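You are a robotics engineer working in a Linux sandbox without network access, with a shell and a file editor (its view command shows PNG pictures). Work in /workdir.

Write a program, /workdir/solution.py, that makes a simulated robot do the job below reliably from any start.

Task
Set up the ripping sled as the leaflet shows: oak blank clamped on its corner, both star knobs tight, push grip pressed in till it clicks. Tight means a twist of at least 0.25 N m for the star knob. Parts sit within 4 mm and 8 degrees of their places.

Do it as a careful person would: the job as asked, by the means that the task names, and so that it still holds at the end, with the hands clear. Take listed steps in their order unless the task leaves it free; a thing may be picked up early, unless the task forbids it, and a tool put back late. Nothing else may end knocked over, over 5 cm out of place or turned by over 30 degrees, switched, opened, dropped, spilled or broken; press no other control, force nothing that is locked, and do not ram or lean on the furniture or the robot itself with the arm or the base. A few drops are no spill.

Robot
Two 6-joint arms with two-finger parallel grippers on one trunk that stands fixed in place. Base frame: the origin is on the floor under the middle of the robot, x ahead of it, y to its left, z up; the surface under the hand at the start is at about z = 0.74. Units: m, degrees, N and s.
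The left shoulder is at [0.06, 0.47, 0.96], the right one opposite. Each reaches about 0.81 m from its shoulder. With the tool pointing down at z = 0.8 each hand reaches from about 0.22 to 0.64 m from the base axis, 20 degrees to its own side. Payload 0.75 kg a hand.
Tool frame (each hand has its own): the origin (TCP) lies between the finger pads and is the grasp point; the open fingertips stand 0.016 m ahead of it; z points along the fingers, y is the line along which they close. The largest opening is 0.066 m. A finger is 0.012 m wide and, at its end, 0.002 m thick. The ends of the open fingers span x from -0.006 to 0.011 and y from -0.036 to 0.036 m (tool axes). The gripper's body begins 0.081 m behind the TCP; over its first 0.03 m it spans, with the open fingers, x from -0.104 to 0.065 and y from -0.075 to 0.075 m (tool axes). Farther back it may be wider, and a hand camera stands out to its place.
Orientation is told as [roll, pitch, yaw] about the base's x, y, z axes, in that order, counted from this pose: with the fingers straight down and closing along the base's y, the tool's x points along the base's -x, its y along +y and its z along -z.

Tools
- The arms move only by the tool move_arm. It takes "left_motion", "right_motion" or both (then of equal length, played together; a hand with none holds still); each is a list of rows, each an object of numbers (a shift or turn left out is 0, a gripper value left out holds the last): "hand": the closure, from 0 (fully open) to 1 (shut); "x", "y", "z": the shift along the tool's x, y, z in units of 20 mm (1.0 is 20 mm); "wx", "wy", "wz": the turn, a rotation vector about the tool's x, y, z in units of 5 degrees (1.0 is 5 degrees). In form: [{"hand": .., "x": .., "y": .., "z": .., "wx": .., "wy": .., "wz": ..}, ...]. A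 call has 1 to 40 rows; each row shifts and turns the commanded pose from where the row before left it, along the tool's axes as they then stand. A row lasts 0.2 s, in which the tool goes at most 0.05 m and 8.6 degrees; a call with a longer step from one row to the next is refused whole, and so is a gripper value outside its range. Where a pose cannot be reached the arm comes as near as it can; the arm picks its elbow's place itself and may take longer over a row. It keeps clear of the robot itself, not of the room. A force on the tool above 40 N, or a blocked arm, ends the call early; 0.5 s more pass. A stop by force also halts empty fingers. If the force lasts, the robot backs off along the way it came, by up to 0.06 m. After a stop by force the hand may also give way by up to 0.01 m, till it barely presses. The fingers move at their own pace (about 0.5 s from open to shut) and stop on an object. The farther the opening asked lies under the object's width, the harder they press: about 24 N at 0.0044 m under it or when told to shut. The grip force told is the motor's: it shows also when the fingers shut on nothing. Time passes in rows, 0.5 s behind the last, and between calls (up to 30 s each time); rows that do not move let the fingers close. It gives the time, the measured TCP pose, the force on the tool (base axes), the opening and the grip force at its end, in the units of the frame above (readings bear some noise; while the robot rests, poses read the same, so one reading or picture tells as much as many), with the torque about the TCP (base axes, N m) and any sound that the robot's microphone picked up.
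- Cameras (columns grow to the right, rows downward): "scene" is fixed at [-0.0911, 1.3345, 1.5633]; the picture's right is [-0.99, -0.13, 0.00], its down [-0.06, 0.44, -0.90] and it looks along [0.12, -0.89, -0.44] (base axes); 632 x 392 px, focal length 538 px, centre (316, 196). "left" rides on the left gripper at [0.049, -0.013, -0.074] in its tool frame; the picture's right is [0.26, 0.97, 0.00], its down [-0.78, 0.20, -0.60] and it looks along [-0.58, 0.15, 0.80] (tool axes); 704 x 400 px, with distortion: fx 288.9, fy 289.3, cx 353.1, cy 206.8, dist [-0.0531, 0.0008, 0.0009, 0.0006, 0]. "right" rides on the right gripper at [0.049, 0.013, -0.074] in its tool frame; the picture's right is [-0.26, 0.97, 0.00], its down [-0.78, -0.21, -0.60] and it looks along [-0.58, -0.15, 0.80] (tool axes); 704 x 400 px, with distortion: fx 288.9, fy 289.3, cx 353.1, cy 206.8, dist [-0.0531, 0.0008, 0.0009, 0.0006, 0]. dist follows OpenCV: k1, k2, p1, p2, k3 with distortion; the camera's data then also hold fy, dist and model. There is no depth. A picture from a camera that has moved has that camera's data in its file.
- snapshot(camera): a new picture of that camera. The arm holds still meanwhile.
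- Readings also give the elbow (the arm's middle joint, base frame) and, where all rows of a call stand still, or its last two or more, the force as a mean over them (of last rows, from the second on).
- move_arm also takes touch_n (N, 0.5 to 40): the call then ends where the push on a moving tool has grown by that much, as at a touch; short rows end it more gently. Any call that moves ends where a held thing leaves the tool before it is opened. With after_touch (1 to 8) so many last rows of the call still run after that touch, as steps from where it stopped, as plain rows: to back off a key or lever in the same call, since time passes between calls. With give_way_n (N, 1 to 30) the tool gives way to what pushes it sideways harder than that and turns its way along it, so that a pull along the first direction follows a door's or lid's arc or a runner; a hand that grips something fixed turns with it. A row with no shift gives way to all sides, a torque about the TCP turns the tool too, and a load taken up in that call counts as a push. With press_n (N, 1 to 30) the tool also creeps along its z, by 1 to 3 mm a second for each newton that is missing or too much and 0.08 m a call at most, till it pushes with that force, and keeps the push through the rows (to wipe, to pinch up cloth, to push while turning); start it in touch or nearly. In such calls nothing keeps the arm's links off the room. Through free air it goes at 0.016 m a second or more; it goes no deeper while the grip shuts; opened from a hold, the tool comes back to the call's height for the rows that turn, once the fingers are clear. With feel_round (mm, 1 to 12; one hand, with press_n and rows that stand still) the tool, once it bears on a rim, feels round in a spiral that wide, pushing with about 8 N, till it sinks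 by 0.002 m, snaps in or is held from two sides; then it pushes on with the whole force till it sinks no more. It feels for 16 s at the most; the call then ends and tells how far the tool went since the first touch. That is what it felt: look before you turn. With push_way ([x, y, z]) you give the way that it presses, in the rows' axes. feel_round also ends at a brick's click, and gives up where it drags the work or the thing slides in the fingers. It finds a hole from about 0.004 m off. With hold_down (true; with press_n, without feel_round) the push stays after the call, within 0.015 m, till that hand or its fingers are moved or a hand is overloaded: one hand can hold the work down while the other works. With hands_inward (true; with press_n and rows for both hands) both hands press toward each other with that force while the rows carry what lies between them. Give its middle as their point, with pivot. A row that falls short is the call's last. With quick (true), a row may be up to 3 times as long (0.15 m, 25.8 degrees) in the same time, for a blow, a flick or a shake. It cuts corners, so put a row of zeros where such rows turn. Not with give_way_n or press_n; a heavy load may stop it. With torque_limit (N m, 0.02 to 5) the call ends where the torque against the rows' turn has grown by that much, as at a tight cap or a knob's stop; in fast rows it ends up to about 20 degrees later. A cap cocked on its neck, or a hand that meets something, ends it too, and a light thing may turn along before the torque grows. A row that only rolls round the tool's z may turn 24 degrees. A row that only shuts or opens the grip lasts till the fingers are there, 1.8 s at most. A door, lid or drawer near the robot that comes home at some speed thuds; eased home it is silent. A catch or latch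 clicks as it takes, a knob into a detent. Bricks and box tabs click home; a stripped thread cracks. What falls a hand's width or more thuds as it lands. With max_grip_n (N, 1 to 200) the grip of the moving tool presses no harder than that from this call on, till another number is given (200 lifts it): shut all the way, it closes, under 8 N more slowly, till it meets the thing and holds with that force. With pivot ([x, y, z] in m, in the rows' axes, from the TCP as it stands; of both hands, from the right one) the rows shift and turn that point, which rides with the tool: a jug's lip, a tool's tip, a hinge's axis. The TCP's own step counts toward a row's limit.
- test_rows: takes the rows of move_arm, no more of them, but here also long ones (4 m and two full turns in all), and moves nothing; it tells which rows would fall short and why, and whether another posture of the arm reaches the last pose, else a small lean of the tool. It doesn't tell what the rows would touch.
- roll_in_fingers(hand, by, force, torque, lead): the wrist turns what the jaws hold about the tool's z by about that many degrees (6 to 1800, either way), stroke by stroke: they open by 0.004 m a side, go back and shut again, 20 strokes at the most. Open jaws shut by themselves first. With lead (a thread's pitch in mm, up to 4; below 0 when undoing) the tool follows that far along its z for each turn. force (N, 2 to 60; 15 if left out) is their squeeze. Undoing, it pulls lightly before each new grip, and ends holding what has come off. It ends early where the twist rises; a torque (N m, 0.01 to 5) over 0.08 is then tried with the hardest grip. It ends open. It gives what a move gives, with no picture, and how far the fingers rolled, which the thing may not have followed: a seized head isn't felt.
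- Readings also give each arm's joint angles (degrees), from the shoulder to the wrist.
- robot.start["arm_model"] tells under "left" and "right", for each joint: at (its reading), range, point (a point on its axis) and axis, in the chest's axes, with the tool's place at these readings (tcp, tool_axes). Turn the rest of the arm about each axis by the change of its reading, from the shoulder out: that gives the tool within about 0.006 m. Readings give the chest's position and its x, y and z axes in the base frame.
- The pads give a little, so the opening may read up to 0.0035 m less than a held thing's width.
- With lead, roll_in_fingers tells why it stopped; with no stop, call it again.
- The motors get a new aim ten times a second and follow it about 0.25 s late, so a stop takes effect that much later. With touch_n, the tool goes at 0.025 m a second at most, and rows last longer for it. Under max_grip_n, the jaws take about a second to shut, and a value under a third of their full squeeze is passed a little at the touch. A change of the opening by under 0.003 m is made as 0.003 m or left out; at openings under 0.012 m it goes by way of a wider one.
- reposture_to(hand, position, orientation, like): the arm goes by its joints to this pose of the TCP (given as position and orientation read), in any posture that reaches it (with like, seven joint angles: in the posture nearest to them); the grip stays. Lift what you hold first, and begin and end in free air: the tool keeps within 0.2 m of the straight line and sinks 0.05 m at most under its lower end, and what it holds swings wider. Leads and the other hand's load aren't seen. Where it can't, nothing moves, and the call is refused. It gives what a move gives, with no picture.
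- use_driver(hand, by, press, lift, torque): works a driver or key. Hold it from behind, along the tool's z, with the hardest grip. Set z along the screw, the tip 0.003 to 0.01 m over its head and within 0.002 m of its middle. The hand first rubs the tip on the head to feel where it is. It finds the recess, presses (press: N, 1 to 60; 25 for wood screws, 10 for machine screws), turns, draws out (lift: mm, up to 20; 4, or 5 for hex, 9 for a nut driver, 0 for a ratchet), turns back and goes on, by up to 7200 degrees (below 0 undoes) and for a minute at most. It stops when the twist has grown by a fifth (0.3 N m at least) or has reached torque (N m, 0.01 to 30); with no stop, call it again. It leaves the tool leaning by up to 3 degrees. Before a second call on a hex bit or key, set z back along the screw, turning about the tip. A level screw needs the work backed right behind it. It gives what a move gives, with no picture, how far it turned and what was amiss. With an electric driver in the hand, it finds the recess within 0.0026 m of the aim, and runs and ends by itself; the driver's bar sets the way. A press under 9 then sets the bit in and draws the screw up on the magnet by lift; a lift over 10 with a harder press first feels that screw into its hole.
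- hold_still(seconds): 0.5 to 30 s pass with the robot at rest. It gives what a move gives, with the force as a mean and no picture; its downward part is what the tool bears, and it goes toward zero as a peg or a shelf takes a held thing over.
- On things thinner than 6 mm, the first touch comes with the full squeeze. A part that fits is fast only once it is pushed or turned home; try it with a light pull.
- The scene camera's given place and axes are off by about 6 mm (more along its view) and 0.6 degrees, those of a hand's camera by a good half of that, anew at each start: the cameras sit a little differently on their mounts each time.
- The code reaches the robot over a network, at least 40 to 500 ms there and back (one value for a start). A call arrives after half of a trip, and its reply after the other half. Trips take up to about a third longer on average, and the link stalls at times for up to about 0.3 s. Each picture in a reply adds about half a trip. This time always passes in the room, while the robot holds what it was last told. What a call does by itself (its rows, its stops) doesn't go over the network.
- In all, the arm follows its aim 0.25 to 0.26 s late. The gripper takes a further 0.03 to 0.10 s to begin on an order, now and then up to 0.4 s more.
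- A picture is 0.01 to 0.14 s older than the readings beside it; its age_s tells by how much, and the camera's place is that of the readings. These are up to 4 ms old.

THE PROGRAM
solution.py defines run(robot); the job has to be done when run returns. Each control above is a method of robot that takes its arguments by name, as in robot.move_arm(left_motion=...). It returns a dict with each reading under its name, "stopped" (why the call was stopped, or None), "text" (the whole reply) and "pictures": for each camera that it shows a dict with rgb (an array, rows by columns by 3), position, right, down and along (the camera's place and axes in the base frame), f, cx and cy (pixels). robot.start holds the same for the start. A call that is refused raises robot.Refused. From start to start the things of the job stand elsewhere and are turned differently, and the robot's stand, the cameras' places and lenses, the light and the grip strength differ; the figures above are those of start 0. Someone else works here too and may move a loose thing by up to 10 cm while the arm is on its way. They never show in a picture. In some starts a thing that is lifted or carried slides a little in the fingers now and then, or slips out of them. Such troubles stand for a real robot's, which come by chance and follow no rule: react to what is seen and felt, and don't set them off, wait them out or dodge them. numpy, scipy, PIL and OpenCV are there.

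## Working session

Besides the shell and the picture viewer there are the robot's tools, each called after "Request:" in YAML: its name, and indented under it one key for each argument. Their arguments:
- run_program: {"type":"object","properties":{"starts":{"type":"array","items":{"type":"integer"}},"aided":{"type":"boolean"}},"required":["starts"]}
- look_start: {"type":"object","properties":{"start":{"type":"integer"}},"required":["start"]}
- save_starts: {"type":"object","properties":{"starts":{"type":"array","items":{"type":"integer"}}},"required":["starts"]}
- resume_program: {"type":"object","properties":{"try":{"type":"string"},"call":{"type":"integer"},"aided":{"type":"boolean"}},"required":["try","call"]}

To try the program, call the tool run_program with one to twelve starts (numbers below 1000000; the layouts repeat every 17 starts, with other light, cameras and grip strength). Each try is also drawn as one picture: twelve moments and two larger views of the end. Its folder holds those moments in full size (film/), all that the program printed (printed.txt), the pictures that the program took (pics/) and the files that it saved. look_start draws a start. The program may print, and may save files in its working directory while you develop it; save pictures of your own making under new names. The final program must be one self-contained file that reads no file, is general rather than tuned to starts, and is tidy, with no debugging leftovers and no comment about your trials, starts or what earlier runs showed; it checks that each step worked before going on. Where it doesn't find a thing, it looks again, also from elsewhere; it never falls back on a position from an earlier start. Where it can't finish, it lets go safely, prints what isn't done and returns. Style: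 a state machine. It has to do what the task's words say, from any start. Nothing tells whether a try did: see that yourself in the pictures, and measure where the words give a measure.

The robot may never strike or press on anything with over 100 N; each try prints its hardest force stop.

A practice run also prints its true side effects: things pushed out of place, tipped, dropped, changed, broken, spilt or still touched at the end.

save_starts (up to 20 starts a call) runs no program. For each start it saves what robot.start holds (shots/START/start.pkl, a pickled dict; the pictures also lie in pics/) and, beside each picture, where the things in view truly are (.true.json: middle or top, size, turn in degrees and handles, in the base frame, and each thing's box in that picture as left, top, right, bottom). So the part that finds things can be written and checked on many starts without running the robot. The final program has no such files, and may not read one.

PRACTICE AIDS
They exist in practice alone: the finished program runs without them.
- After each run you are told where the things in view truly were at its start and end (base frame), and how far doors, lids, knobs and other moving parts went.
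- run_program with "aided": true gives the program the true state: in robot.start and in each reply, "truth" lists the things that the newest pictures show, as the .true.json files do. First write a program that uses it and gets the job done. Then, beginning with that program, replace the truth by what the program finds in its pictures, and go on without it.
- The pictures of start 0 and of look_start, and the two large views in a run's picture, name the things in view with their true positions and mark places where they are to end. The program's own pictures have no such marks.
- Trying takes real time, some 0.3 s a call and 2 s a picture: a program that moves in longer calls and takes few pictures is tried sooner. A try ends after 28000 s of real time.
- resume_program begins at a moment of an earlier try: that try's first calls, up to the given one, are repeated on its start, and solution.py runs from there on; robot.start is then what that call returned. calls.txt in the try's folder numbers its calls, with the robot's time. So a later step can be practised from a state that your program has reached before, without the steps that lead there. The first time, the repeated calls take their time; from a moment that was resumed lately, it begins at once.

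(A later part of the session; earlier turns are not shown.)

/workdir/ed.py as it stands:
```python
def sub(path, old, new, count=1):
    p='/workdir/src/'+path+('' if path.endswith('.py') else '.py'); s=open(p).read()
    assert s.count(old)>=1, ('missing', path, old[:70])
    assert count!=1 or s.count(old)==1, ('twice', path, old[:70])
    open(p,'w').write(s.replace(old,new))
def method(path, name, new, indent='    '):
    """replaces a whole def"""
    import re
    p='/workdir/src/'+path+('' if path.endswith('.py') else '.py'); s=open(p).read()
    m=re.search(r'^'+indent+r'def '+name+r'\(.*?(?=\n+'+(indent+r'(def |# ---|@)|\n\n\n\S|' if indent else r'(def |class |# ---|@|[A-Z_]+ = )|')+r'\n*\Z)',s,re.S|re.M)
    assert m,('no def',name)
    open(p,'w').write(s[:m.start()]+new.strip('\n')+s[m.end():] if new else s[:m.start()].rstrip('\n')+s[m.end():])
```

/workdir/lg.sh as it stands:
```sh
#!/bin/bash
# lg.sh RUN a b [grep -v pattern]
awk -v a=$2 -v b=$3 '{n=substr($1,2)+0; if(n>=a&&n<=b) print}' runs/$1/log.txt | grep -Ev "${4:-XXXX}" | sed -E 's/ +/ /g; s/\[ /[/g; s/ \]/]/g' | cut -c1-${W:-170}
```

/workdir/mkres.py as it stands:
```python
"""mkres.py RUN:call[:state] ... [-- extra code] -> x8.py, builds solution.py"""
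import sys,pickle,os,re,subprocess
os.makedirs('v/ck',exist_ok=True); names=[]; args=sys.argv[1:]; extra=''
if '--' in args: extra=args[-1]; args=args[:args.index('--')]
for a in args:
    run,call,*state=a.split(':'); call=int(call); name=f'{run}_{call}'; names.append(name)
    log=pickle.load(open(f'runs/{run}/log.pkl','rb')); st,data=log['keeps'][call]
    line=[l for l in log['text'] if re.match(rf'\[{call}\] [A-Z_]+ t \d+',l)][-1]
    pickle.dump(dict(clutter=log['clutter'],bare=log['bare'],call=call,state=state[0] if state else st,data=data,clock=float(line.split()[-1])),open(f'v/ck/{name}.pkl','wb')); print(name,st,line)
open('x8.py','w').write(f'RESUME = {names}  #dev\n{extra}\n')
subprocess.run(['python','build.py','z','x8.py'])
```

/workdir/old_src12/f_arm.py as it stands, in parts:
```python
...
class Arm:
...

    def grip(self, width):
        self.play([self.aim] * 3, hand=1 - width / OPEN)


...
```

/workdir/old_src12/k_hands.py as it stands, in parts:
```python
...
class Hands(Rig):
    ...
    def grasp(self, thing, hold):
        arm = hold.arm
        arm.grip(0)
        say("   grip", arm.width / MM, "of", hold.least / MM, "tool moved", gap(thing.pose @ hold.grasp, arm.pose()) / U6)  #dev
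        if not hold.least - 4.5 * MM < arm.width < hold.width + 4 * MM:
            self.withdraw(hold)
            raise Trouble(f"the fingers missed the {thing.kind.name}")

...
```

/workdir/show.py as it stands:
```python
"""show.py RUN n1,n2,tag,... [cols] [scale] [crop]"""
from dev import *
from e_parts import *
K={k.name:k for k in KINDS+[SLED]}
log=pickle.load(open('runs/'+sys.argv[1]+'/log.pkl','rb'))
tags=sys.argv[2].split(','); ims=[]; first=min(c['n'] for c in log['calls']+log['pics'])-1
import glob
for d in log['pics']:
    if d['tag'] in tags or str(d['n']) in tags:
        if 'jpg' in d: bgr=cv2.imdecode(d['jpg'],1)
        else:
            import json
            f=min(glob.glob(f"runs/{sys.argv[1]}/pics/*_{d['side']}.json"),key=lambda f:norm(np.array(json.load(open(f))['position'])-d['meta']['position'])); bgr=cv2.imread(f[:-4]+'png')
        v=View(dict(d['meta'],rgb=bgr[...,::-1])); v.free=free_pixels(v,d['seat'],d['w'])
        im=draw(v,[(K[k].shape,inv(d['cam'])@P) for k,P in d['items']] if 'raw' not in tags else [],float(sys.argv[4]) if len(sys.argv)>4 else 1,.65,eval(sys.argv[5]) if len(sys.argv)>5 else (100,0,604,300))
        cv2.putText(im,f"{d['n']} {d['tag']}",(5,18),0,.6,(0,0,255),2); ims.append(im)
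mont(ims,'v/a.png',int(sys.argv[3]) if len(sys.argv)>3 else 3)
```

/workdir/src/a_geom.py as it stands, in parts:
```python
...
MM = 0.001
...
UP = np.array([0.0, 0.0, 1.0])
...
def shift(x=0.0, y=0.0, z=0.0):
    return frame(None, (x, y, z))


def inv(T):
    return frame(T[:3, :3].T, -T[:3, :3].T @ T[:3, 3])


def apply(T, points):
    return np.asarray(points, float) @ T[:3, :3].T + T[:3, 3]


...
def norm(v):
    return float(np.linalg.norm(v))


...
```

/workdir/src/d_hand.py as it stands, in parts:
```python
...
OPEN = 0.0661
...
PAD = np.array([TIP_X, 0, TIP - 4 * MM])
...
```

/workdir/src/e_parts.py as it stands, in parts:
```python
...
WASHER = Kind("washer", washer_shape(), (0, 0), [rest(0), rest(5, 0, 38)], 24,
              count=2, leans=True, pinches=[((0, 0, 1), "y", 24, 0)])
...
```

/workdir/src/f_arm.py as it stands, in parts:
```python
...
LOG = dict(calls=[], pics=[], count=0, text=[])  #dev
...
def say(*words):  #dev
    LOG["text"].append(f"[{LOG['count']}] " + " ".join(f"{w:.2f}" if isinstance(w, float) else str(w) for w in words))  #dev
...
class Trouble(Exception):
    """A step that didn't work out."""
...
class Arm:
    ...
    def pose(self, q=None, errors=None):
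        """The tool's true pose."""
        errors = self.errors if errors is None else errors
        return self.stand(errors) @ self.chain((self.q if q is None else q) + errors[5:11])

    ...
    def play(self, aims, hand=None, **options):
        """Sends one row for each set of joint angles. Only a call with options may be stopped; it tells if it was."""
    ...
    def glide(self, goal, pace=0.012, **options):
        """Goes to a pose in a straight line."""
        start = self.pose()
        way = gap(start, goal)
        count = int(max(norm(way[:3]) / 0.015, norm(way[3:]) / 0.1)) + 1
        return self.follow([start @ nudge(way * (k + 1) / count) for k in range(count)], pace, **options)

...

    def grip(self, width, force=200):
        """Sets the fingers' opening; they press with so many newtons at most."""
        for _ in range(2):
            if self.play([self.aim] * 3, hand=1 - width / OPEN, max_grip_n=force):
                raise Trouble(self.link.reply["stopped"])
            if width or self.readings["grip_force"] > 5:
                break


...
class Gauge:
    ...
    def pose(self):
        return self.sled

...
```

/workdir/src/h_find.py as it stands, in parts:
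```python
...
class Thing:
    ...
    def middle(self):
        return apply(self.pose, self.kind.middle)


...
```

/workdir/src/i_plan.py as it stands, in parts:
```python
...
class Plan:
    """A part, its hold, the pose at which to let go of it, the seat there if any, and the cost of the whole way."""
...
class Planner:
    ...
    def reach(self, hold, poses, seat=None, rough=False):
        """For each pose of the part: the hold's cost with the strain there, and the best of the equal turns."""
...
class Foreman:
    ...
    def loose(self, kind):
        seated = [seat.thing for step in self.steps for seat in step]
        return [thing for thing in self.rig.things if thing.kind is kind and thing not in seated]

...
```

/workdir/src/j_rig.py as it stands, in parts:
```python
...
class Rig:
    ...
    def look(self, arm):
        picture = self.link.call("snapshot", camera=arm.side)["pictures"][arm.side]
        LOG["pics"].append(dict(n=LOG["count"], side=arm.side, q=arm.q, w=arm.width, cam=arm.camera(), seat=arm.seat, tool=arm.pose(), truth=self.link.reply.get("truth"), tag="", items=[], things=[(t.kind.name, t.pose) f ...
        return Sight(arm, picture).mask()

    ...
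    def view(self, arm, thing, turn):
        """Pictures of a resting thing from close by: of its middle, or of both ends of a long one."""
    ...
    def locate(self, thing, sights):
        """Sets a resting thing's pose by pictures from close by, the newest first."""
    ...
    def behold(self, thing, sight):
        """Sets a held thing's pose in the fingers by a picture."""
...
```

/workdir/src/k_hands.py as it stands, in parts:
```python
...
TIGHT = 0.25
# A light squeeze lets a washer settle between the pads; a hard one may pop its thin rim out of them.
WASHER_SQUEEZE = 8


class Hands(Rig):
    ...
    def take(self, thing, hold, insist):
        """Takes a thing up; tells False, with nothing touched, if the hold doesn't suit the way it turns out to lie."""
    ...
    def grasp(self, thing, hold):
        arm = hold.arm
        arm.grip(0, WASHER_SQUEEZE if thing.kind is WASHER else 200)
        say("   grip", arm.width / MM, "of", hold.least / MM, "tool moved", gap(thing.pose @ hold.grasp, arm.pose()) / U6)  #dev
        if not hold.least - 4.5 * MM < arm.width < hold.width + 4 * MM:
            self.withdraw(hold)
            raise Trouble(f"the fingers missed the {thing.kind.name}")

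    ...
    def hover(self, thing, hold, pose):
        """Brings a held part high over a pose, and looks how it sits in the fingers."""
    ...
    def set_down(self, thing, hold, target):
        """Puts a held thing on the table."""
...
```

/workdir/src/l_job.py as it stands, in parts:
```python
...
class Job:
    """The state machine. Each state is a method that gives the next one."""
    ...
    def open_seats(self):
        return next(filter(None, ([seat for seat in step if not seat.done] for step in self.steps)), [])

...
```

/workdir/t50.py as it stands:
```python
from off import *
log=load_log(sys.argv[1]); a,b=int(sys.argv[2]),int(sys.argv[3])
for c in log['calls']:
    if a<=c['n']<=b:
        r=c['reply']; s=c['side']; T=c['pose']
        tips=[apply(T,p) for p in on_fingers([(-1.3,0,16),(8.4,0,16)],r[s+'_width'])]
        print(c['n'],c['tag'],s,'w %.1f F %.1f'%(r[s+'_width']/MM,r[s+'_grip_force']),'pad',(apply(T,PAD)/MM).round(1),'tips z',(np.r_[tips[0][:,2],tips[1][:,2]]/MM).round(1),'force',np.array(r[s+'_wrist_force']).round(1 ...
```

```bash
cd /workdir && cat > e7.py <<'EOF'
from ed import *
sub('f_arm','''    def grip(self, width, force=200):
        """Sets the fingers' opening; they press with so many newtons at most."""
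        for _ in range(2):
            if self.play([self.aim] * 3, hand=1 - width / OPEN, max_grip_n=force):
                raise Trouble(self.link.reply["stopped"])
            if width or self.readings["grip_force"] > 5:
                break
''','''    def grip(self, width):
        self.play([self.aim] * 3, hand=1 - width / OPEN)
''')
sub('k_hands',"""# A light squeeze lets a washer settle between the pads; a hard one may pop its thin rim out of them.
WASHER_SQUEEZE = 8
""","")
sub('k_hands',"arm.grip(0, WASHER_SQUEEZE if thing.kind is WASHER else 200)","arm.grip(0)")
EOF
./py e7.py; grep -n -A4 "def grip" old_src12/f_arm.py
cat > x10.txt <<'EOF'
TRIALS = [(0, 0, 0), (42, -3, 0), (30, 0, 1), (0, 5.5, 0), (0, -5.5, 0), (42, -5.5, 0), (42, 0, 2), (30, -3, 0), (0, 3, 0), (42, -3, 0), (0, 0, 2), (42, 0, 2), (0, 5.5, 0), (0, -5.5, 0), (30, 0, 1), (42, -3, 0)]
def describe(h):
    c = apply(inv(h.grasp), UP * MM) - PAD
    return round(math.degrees(math.acos(min(1, abs(h.grasp[2, 2]))))), round(c[0] / MM, 1), round(c[2] / MM, 1)
def choose(self):
    rig = self.rig
    if not TRIALS: return None
    if rig.missing: self.seat = self.open_seats()[0]; return self.seek
    self.troubles = 0
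    thing = self.foreman.loose(WASHER)[0]; planner = self.foreman.planner(thing); ridge = LOG.setdefault("ridge", thing.pose.copy())
    holds = planner.holds()
    if abs(thing.middle[2] - ridge[2, 3] - 2 * MM) < 2.5 * MM and thing.pose[2, 2] ** 2 > 0.95:
        want = TRIALS.pop(0); holds = [h for h in holds if norm(np.subtract(describe(h), want)) < 0.6]
        if not holds: say("TRIAL none", want); return self.choose
    hold = holds[0]; arm = hold.arm; self.plan = Plan(thing, hold, thing.pose)
    say("TRIAL", describe(hold), hold.shallow, arm.side, "washer tilt", math.degrees(math.acos(min(1, abs(thing.pose[2, 2])))), float(hold.cost))
    rig.take(thing, hold, True)
    home = arm.pose()
    for d in ((-0.03, 0.03), (0.02, -0.03), (-0.03, -0.03), (0.0, 0.04), (-0.02, -0.04), (0, 0)):
        arm.glide(shift(*d) @ home, 0.035); say("TRIAL   moved")
    rig.behold(thing, rig.look(arm))
    planner = self.foreman.planner(thing); hold.grasp = hold.shut = inv(thing.local)
    cost, (turn,) = planner.reach(hold, ridge[None] @ shift(z=2 * MM))
    rig.hover(thing, hold, ridge @ turn); rig.set_down(thing, hold, ridge @ turn)
    rig.locate(thing, rig.view(arm, thing, arm.pose()[:3, :3]))
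    return self.choose
Job.choose = choose
EOF
./py mkres.py 029_start142:599:choose -- "$(cat x10.txt)"
```

```text
282:    def grip(self, width):
283-        self.play([self.aim] * 3, hand=1 - width / OPEN)
284-
285-
286-class Sight:
029_start142_599 fetch [599] FETCH t 966
```

Request:
resume_program:
  try: "029_start142"
  call: 599

```text
start 142: the program ran to its end; ended at 1676 s after 467 calls; force stops 0; side effects: none; picture: runs/035_start142/film.png
truly, at the start (base frame, m): vee block middle [0.378, 0.324, 0.755], turned -131.0 degrees; end stop middle [0.394, 0.247, 0.766], turned 39.0 degrees; heel post middle [0.351, -0.091, 0.777], turned 126.0 degrees; clamp bar middle [0.499, 0.379, 0.748], turned 43.0 degrees; washer middle [0.329, -0.159, 0.753], turned -88.0 degrees; vee block middle [0.399, 0.474, 0.755], turned 52.0 degrees; end stop middle [0.691, 0.221, 0.766], turned -140.0 degrees; heel post middle [0.625, -0.156, 0.777], turned 156.0 degrees; clamp bar middle [0.606, 0.103, 0.748], turned -14.0 degrees; washer middle [0.374, -0.16, 0.753], turned -90.0 degrees; short oak blank middle [0.334, 0.091, 0.755], turned 111.0 degrees; star knob middle [0.418, -0.077, 0.751], turned -86.0 degrees; star knob middle [0.619, -0.078, 0.751], turned 4.0 degrees; push grip middle [0.463, -0.205, 0.76], turned -44.0 degrees; ripping sled middle [0.492, 0.125, 0.79], turned -90.0 degrees; rubber ring middle [0.538, 0.532, 0.744], turned -90.0 degrees
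truly, at the end (base frame, m): vee block middle [0.46, 0.056, 0.768], turned 90.0 degrees; end stop middle [0.459, 0.254, 0.773], turned 92.0 degrees; heel post middle [0.535, 0.196, 0.785], turned 94.0 degrees; clamp bar middle [0.496, 0.196, 0.818], turned -90.0 degrees; washer middle [0.316, -0.117, 0.741], turned -128.0 degrees; vee block middle [0.459, 0.195, 0.768], turned 90.0 degrees; end stop middle [0.459, -0.003, 0.773], turned -90.0 degrees; heel post middle [0.535, 0.056, 0.785], turned 111.0 degrees; clamp bar middle [0.497, 0.056, 0.818], turned -90.0 degrees; washer middle [0.501, 0.056, 0.827], turned 136.0 degrees; short oak blank middle [0.459, 0.125, 0.79], turned 90.0 degrees; star knob middle [0.418, -0.077, 0.751], turned -86.0 degrees; star knob middle [0.619, -0.078, 0.751], turned 4.0 degrees; push grip middle [0.529, 0.126, 0.787], turned 171.0 degrees; ripping sled middle [0.491, 0.126, 0.79], turned -90.0 degrees; rubber ring middle [0.538, 0.532, 0.744], turned -90.0 degrees
[810] TROUBLE the fingers missed the washer 
[815] TROUBLE the washer isn't where it was 
[1016] TROUBLE stopped in row 4 (right hand): the held thing left the tool; the commanded pose is now the measured one 
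[1050] TROUBLE stopped in row 4 (right hand): the held thing left the tool; the commanded pose is now the measured one 
[1066] END cpu 62 t 1675[1066] CRASH Traceback (most recent call last):
  File "solution.py", line 2884, in debug
    job.run(state)  #dev
    ~~~~~~~^^^^^^^
  File "solution.py", line 2608, in run
    state = state()
  File "solution.py", line 2908, in choose
    hold = holds[0]; arm = hold.arm; self.plan = Plan(thing, hold, thing.pose)
           ~~~~~^^^
IndexError: list index out of range
```

```bash
cd /workdir; grep -E "TRIAL|grip |TROUBLE|behold|set down|examined" runs/035_start142/log.txt | cut -c1-130 | awk '/TRIAL   moved/{n++; next} {if(n) printf "   moved x%d\n", n; n=0; print}'
```

```text
[599] TRIAL (0, np.float64(0.0), np.float64(0.0)) False right washer tilt 0.00 0.13
[609]    grip 21.60 of 24.00 tool moved [ 0.1  0.  -0.2  0.2 -0.1  0.2]
   moved x6
[617]    behold washer 0.70 74 [ 0.1  0.1 -0.4 -1.2 -1.4 -0. ] [0.7, 0.7, 0.73, 0.65]
[619]    behold washer 0.67 74 [ 0.   0.1  0.2  0.8 -1.5  0. ] [0.67, 0.67, 0.67, 0.65]
[623]    set down [ 0.5 -0.2 -0.  -0.   0.  -0.1]
[628] TRIAL (42, np.float64(-3.0), np.float64(0.0)) False right washer tilt 0.00 4.36
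[638]    grip 21.40 of 24.00 tool moved [ 0.2  0.8 -0.1  0.1  0.2 -0.3]
   moved x6
[646]    behold washer 0.87 73 [ 0.6 -0.   0.3 -0.3  0.2 -0.2] [0.87, 0.77, 0.88, 0.88]
[648]    behold washer 0.88 73 [-0.  -0.   0.1 -0.3  0.5 -0.3] [0.88, 0.88, 0.55, 0.85]
[652]    set down [ 0.5 -0.4 -0.5 -0.   0.5  0.4]
[657] TRIAL (30, np.float64(-0.0), np.float64(1.0)) False right washer tilt 0.00 3.02
[665]    grip 22.80 of 24.00 tool moved [-1.5 -0.5  0.8  0.1  0.1  0. ]
   moved x6
[673]    behold washer 0.75 79 [-0.3  0.1  0.7  0.1  1.3  0.1] [0.75, 0.76, 0.72, 0.73]
[675]    behold washer 0.86 79 [-0.1 -0.1  0.3  0.2 -0.8  0.1] [0.86, 0.86, 0.84, 0.78]
[679]    set down [ 0.2 -1.  -0.9 -0.6 -0.2  0.3]
[684] TRIAL (0, np.float64(5.5), np.float64(0.0)) False right washer tilt 0.00 5.64
[693]    grip 21.80 of 24.00 tool moved [-0.6 -0.2  0.7  0.3  0.2  0. ]
   moved x6
[701]    behold washer 0.81 83 [ 0.5 -0.3  0.3 -0.1  0.2 -0.3] [0.81, 0.81, 0.8, 0.81]
[703]    behold washer 0.83 83 [-0.  -0.   0.   0.1 -0.1 -0. ] [0.83, 0.83, 0.48, 0.8]
[708]    set down [-2.3  0.3 -0.4 -0.1  0.4 -0.1]
[713] TRIAL (0, np.float64(-5.5), np.float64(0.0)) False right washer tilt 0.00 5.64
[722]    grip 21.80 of 24.00 tool moved [ 0.2 -0.1  0.3  0.4  0.  -0. ]
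   moved x6
[730]    behold washer 0.85 76 [-0.4  0.3  0.1 -0.8  0.3 -0.3] [0.85, 0.85, 0.83, 0.78]
[732]    behold washer 0.89 76 [-0.   0.   0.1 -0.3  0.  -0. ] [0.89, 0.89, 0.77, 0.88]
[737]    set down [-1.1  0.9 -0.7 -0.  -0.1 -0.4]
[742] TRIAL (42, np.float64(-5.5), np.float64(0.0)) False right washer tilt 0.00 6.72
[751]    grip 21.40 of 24.00 tool moved [ 0.7 -0.2  0.2  0.3  0.5 -0.2]
   moved x6
[759]    behold washer 0.86 76 [-0.5 -0.2  0.4 -0.1 -0.9  0.1] [0.86, 0.86, 0.67, 0.84]
[761]    behold washer 0.86 77 [-0.1 -0.   0.2 -0.1  0.2 -0. ] [0.86, 0.86, 0.7, 0.85]
[765]    set down [-0.3  1.3 -0.3 -0.5 -0.7 -0. ]
[770] TRIAL (42, np.float64(-0.0), np.float64(2.0)) False right washer tilt 0.00 6.36
[778]    grip 22.80 of 24.00 tool moved [-0.2  0.6 -0.1 -0.3  0.   0.1]
   moved x6
[786]    behold washer 0.86 78 [ 0.1  0.   0.5 -0.1  0.2 -0.1] [0.86, 0.86, 0.78, 0.85]
[788]    behold washer 0.86 78 [-0.  -0.   0.1 -0.3  0.3 -0.3] [0.86, 0.86, 0.73, 0.62]
[793]    set down [-0.6 -1.1 -0.6 -0.9 -0.1  0.1]
[798] TRIAL (30, np.float64(-3.0), np.float64(0.0)) False right washer tilt 0.00 3.52
[807]    grip 5.30 of 24.00 tool moved [ 1.1 -4.2 -1.8 -0.6  1.   0.4]
[810] TROUBLE the fingers missed the washer 
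[812] TRIAL (6, np.float64(0.0), np.float64(-0.0)) False right washer tilt 9.06 0.01
[815] TROUBLE the washer isn't where it was 
[831]    examined 0.6048918 0.68 [ 325.3 -143.2  744. ] lying 0 up [0.2 0.1 1. ]
[831] TRIAL (0, np.float64(0.0), np.float64(4.6)) True right washer tilt 14.17 7.28
[843]    grip 22.80 of 24.00 tool moved [-0.3  0.   1.5 -0.6  0.7 -0.3]
   moved x6
[851]    behold washer 0.79 76 [-0.9  0.2  0.4 -0.4  2.7 -0. ] [0.79, 0.79, 0.75, 0.73]
[853]    behold washer 0.86 77 [-0.  -0.1  0.1 -0.5  0.3  0. ] [0.86, 0.86, 0.77, 0.75]
[858]    set down [ 0.1 -0.4 -0.2 -0.3  0.3  0.1]
[863] TRIAL (0, np.float64(3.0), np.float64(0.0)) False right washer tilt 0.00 2.64
[872]    grip 21.40 of 24.00 tool moved [-0.3 -0.5  0.7  0.6  0.1 -0.1]
   moved x6
[880]    behold washer 0.85 77 [ 0.4  0.2  0.6 -0.5  1.   0.1] [0.85, 0.85, 0.72, 0.68]
[882]    behold washer 0.80 78 [ 0.1  0.1 -0.1  0.2  0.5  0.1] [0.8, 0.8, 0.7, 0.67]
[886]    set down [-0.6 -0.5 -0.3 -0.1  0.2  0. ]
[891] TRIAL (42, np.float64(-3.0), np.float64(0.0)) False right washer tilt 0.00 4.36
[900]    grip 22.60 of 24.00 tool moved [-0.2  0.9 -0.4  0.1  0.5 -0.2]
   moved x6
[908]    behold washer 0.87 77 [-0.6 -0.   0.4 -0.5 -0.2 -0.5] [0.87, 0.81, 0.85, 0.73]
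[910]    behold washer 0.90 77 [-0.1 -0.1  0.1 -0.5  0.7 -0.4] [0.9, 0.9, 0.82, 0.61]
[914]    set down [ 0.2 -0.1 -0.5 -0.9  0.1 -0. ]
[919] TRIAL (0, np.float64(-0.0), np.float64(2.0)) False right washer tilt 0.00 4.00
[927]    grip 21.60 of 24.00 tool moved [ 0.3  1.5 -0.5  0.   0.   0.4]
   moved x6
[935]    behold washer 0.84 73 [-0.7  0.  -0.3 -1.5  0.6 -0. ] [0.84, 0.79, 0.8, 0.67]
[937]    behold washer 0.80 73 [ 0.   0.1  0.1 -0.6 -0.3 -0. ] [0.8, 0.8, 0.69, 0.63]
[942]    set down [-2.   0.1 -0.3 -0.1  0.4  0.2]
[947] TRIAL (42, np.float64(-0.0), np.float64(2.0)) False right washer tilt 0.00 6.36
[957]    grip 22.60 of 24.00 tool moved [-0.6  0.2 -0.7  0.2  0.2 -0.5]
   moved x6
[965]    behold washer 0.88 78 [-0.1  0.   0.1 -0.2 -0.2 -0.2] [0.88, 0.89, 0.77, 0.65]
[967]    behold washer 0.89 77 [ 0.   0.   0.  -0.1  0.1 -0.1] [0.89, 0.89, 0.65, 0.78]
[971]    set down [-1.1 -0.2 -0.4 -1.   0.1  0.3]
[976] TRIAL (0, np.float64(5.5), np.float64(0.0)) False right washer tilt 0.00 5.64
[984]    grip 21.40 of 24.00 tool moved [ 0.4  0.  -0.8  0.2 -0.1  0.4]
   moved x6
[992]    behold washer 0.82 83 [ 1.1  0.3  0.5  0.3 -0.5  0.3] [0.82, 0.77, 0.74, 0.48]
[994]    behold washer 0.85 83 [-0.1 -0.   0.5  0.7 -2.  -0. ] [0.85, 0.85, 0.84, 0.56]
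[998]    set down [-0.8  0.6 -1.4 -0.2  0.2  0.3]
[1003] TRIAL (0, np.float64(-5.5), np.float64(0.0)) False right washer tilt 0.00 5.64
[1011]    grip 21.40 of 24.00 tool moved [ 0.3 -0.6  0.7  0.2  0.1 -0. ]
   moved x3
[1016] TROUBLE stopped in row 4 (right hand): the held thing left the tool; the commanded pose is now the measured one 
[1032]    examined 0.7677263 0.84 [ 326.2 -132.7  741.5] lying 0 up [-0.  -0.1  1. ]
[1032] TRIAL (0, np.float64(0.0), np.float64(4.6)) True right washer tilt 6.83 7.13
[1045]    grip 21.40 of 24.00 tool moved [ 0.4 -0.6  0.4 -0.2  0.5  0.1]
   moved x3
[1050] TROUBLE stopped in row 4 (right hand): the held thing left the tool; the commanded pose is now the measured one 
[1066]    examined 0.7385136 0.84 [ 314.6 -122.   739.6] lying 0 up [0. 0. 1.]
```

```bash
cd /workdir && W=170 ./lg.sh 035_start142 793 812 "XXX"; ./py t50.py 035_start142 800 808; W=170 ./lg.sh 035_start142 1030 1070 "suspect"; ./py t50.py 035_start142 1040 1050
```

```text
[793] lower [0.3 1.2 -0.6] [-0.9 -0.1 0.1] [0. 1. 0.5 -0.8 -0.7 0.]
[793] set down [-0.6 -1.1 -0.6 -0.9 -0.1 0.1]
[798] askew 0.79 0.79 [-0.4 0.7 -0.1 -0.2 -0.4 0.]
[798] locate washer 0.79 0.68 104 [-0.4 0.7 -0. -0. -0. 0.]
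[798] CHOOSE t 1255
[798] TRIAL (30, np.float64(-3.0), np.float64(0.0)) False right washer tilt 0.00 3.52
[801] askew 0.95 0.96 [-0.8 -0.7 0.5 0.1 0.5 -0.]
[801] locate washer 0.95 0.83 104 [-0.8 -0.6 0.1 -0. 0. 0.]
[804] askew 0.50 0.65 [1.3 0.1 4. -7.8 -4.7 0.1]
[804] locate washer 0.65 0.54 208 [1.3 0.1 4. -7.8 -4.7 0.1]
[806] settled [-0.3 -0.4 0.2 -0.1 -0.4 0.1] 1
[807] grip 5.30 of 24.00 tool moved [1.1 -4.2 -1.8 -0.6 1. 0.4]
[810] TROUBLE the fingers missed the washer 
[810] RECOVER t 1272
[812] CHOOSE t 1274
[812] TRIAL (6, np.float64(0.0), np.float64(-0.0)) False right washer tilt 9.06 0.01
800 move right w 66.0 F 0.1 pad [ 334.3 -166.2  825.7] tips z [821.7 821.7 821.6 821.7] force [-1.8 -1.6  0.3] slack [ 0.2  0.7 -0.5 -0.1  0.3 -0. ] {} 
802 move right w 48.0 F 0.0 pad [ 325.  -166.   772.4] tips z [766.4 771.3 766.6 771.5] force [-2.4 -2.3  0.1] slack [-0.3  0.5 -0.7  0.4  0.2 -0.3] {} 
803 follow right w 48.0 F 0.2 pad [ 326.2 -164.2  769.8] tips z [763.9 768.8 763.9 768.8] force [-2.5 -2.7  1.3] slack [-0.3  0.5 -0.7  0.2 -0.2 -0.4] {} 
805 follow right w 48.0 F 0.1 pad [ 328.3 -165.3  756.8] tips z [754.5 759.6 747.3 752.5] force [-2.5 -2.2  1.8] slack [-0.2  0.4 -0.4  0.5 -0.1 -0.4] {} 
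806 step right w 48.0 F 0.1 pad [ 326.6 -164.2  757.2] tips z [755.  760.2 747.5 752.7] force [1.3 1.  0.6] slack [ 0.   0.3 -0.   0.3  0.1 -0.3] {} 
807 grip right w 5.3 F 29.0 pad [ 328.3 -168.5  759. ] tips z [753.5 758.8 752.6 757.9] force [-0.4 -2.4  5.7] slack [ 0.6  0.2  0.2  0.3 -0.8 -0.2] {} 
808 sync right w 5.3 F 29.0 pad [ 327.8 -168.9  759.5] tips z [753.9 759.2 753.1 758.4] force [-1.7 -2.6  0.7] slack [-0.  -0.   0.   0.  -0.2  0. ] {} 
[1032] examined 0.7677263 0.84 [326.2 -132.7 741.5] lying 0 up [-0. -0.1 1.]
[1032] askew 0.77 0.88 [-0. -0.2 0.7 -6.7 1.4 0.]
[1032] locate washer 0.88 0.80 312 [-0. -0.2 0.7 -6.7 1.4 0.]
[1032] CHOOSE t 1621
[1032] TRIAL (0, np.float64(0.0), np.float64(4.6)) True right washer tilt 6.83 7.13
[1035] askew 0.89 0.97 [-0.1 -0.4 1.8 -7.1 2. 0.]
[1035] locate washer 0.97 0.85 104 [-0.1 -0.4 1.8 -7.1 2. 0.]
[1038] askew 0.80 0.84 [-0. -0. -0. -5.1 1.3 0.]
[1038] locate washer 0.84 0.76 208 [-0. -0. -0. -5.1 1.3 0.]
[1042] settled [0.5 0.1 0.2 -0.2 0.1 0.2] 3
[1045] grip 21.40 of 24.00 tool moved [0.4 -0.6 0.4 -0.2 0.5 0.1]
[1047] TRIAL moved
[1048] TRIAL moved
[1049] TRIAL moved
[1050] TROUBLE stopped in row 4 (right hand): the held thing left the tool; the commanded pose is now the measured one 
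[1050] RECOVER t 1647
[1052] WRITE_OFF t 1649
[1052] CHOOSE t 1649
[1052] SEEK t 1649
[1066] examined 0.7385136 0.84 [314.6 -122. 739.6] lying 0 up [0. 0. 1.]
[1066] askew 0.86 0.88 [0.1 0. -1.2 0.5 -2. -0.]
[1066] locate washer 0.86 0.77 312 [-0.1 -0.1 -0.8 0. -0. 0.]
[1066] CHOOSE t 1675
[1066] CRASH Traceback (most recent call last):
[1066] END cpu 62 t 1675
1040 step right w 36.0 F 0.0 pad [ 325.5 -133.2  746.6] tips z [742.2 743.1 742.2 743.1] force [-2.1 -1.6  1.3] slack [-0.3  0.6 -0.2 -0.3 -0.4  0.3] {} 
1041 step right w 36.0 F 0.1 pad [ 328.7 -131.1  746.9] tips z [742.3 743.1 742.7 743.5] force [-1.3 -1.2 -0.7] slack [-0.3  0.5 -0.4 -0.   0.   0. ] {} 
1042 step right w 36.0 F 0.0 pad [ 326.7 -131.4  747.2] tips z [742.8 743.7 742.9 743.7] force [-1.9 -1.3 -0.6] slack [-0.2  0.4 -0.4  0.   0.1 -0.3] {} 
1043 step right w 36.0 F 0.1 pad [ 326.3 -132.4  744.1] tips z [739.7 740.6 739.6 740.6] force [-2.8 -2.9  4.6] slack [-0.1  0.8 -0.1  0.  -0.2 -0.3] {} 
1044 bear right w 36.0 F 0.2 pad [ 326.2 -132.4  744.1] tips z [739.7 740.7 739.6 740.6] force [-1.1 -0.2  5. ] slack [-0.   0.9  0.5  0.1 -0.2  0. ] {} 
1045 grip right w 21.4 F 28.9 pad [ 326.8 -133.1  744.1] tips z [739.6 740.6 739.6 740.5] force [-0.3 -0.6  5.4] slack [ 0.1  0.8  0.6  0.2 -0.4  0.1] {} 
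1046 follow right w 21.4 F 29.1 pad [ 326.2 -133.7  787.6] tips z [783.2 784.2 783.1 784.1] force [ 0.1  0.4 -1.5] slack [ 0.1 -1.  -0.2  0.1 -0.  -0.3] {} 
1047 follow right w 21.4 F 28.7 pad [ 295.  -105.6  785.6] tips z [781.1 782.2 781.  782.1] force [-2.2 -3.1  0.1] slack [ 0.1  0.7 -0.7  0.4  0.3  0.1] {} 
1048 follow right w 21.4 F 28.8 pad [ 346.9 -164.6  787.7] tips z [783.3 784.3 783.2 784.2] force [ 2.3  2.2 -2.4] slack [-0.1 -0.7  0.3  0.  -0.2 -0.4] {} 
1049 follow right w 21.4 F 29.2 pad [ 296.9 -163.2  789. ] tips z [784.6 785.5 784.5 785.4] force [ 3.1  2.1 -1.1] slack [ 0.3 -0.4  0.2  0.1 -0.   0.6] {} 
1050 follow right w 0.0 F 22.3 pad [323.6 -96.8 784.9] tips z [780.4 781.5 780.4 781.5] force [-0.3  0.8 -0.1] slack [ 0.   1.1  0.4  0.  -0.1  0. ] {} stopped in row 4 (right hand):
```

```bash
cd /workdir && ./py show.py 035_start142 797,798,801,804,815,1038 3 0.9 && echo ok
```

```text
ok
```

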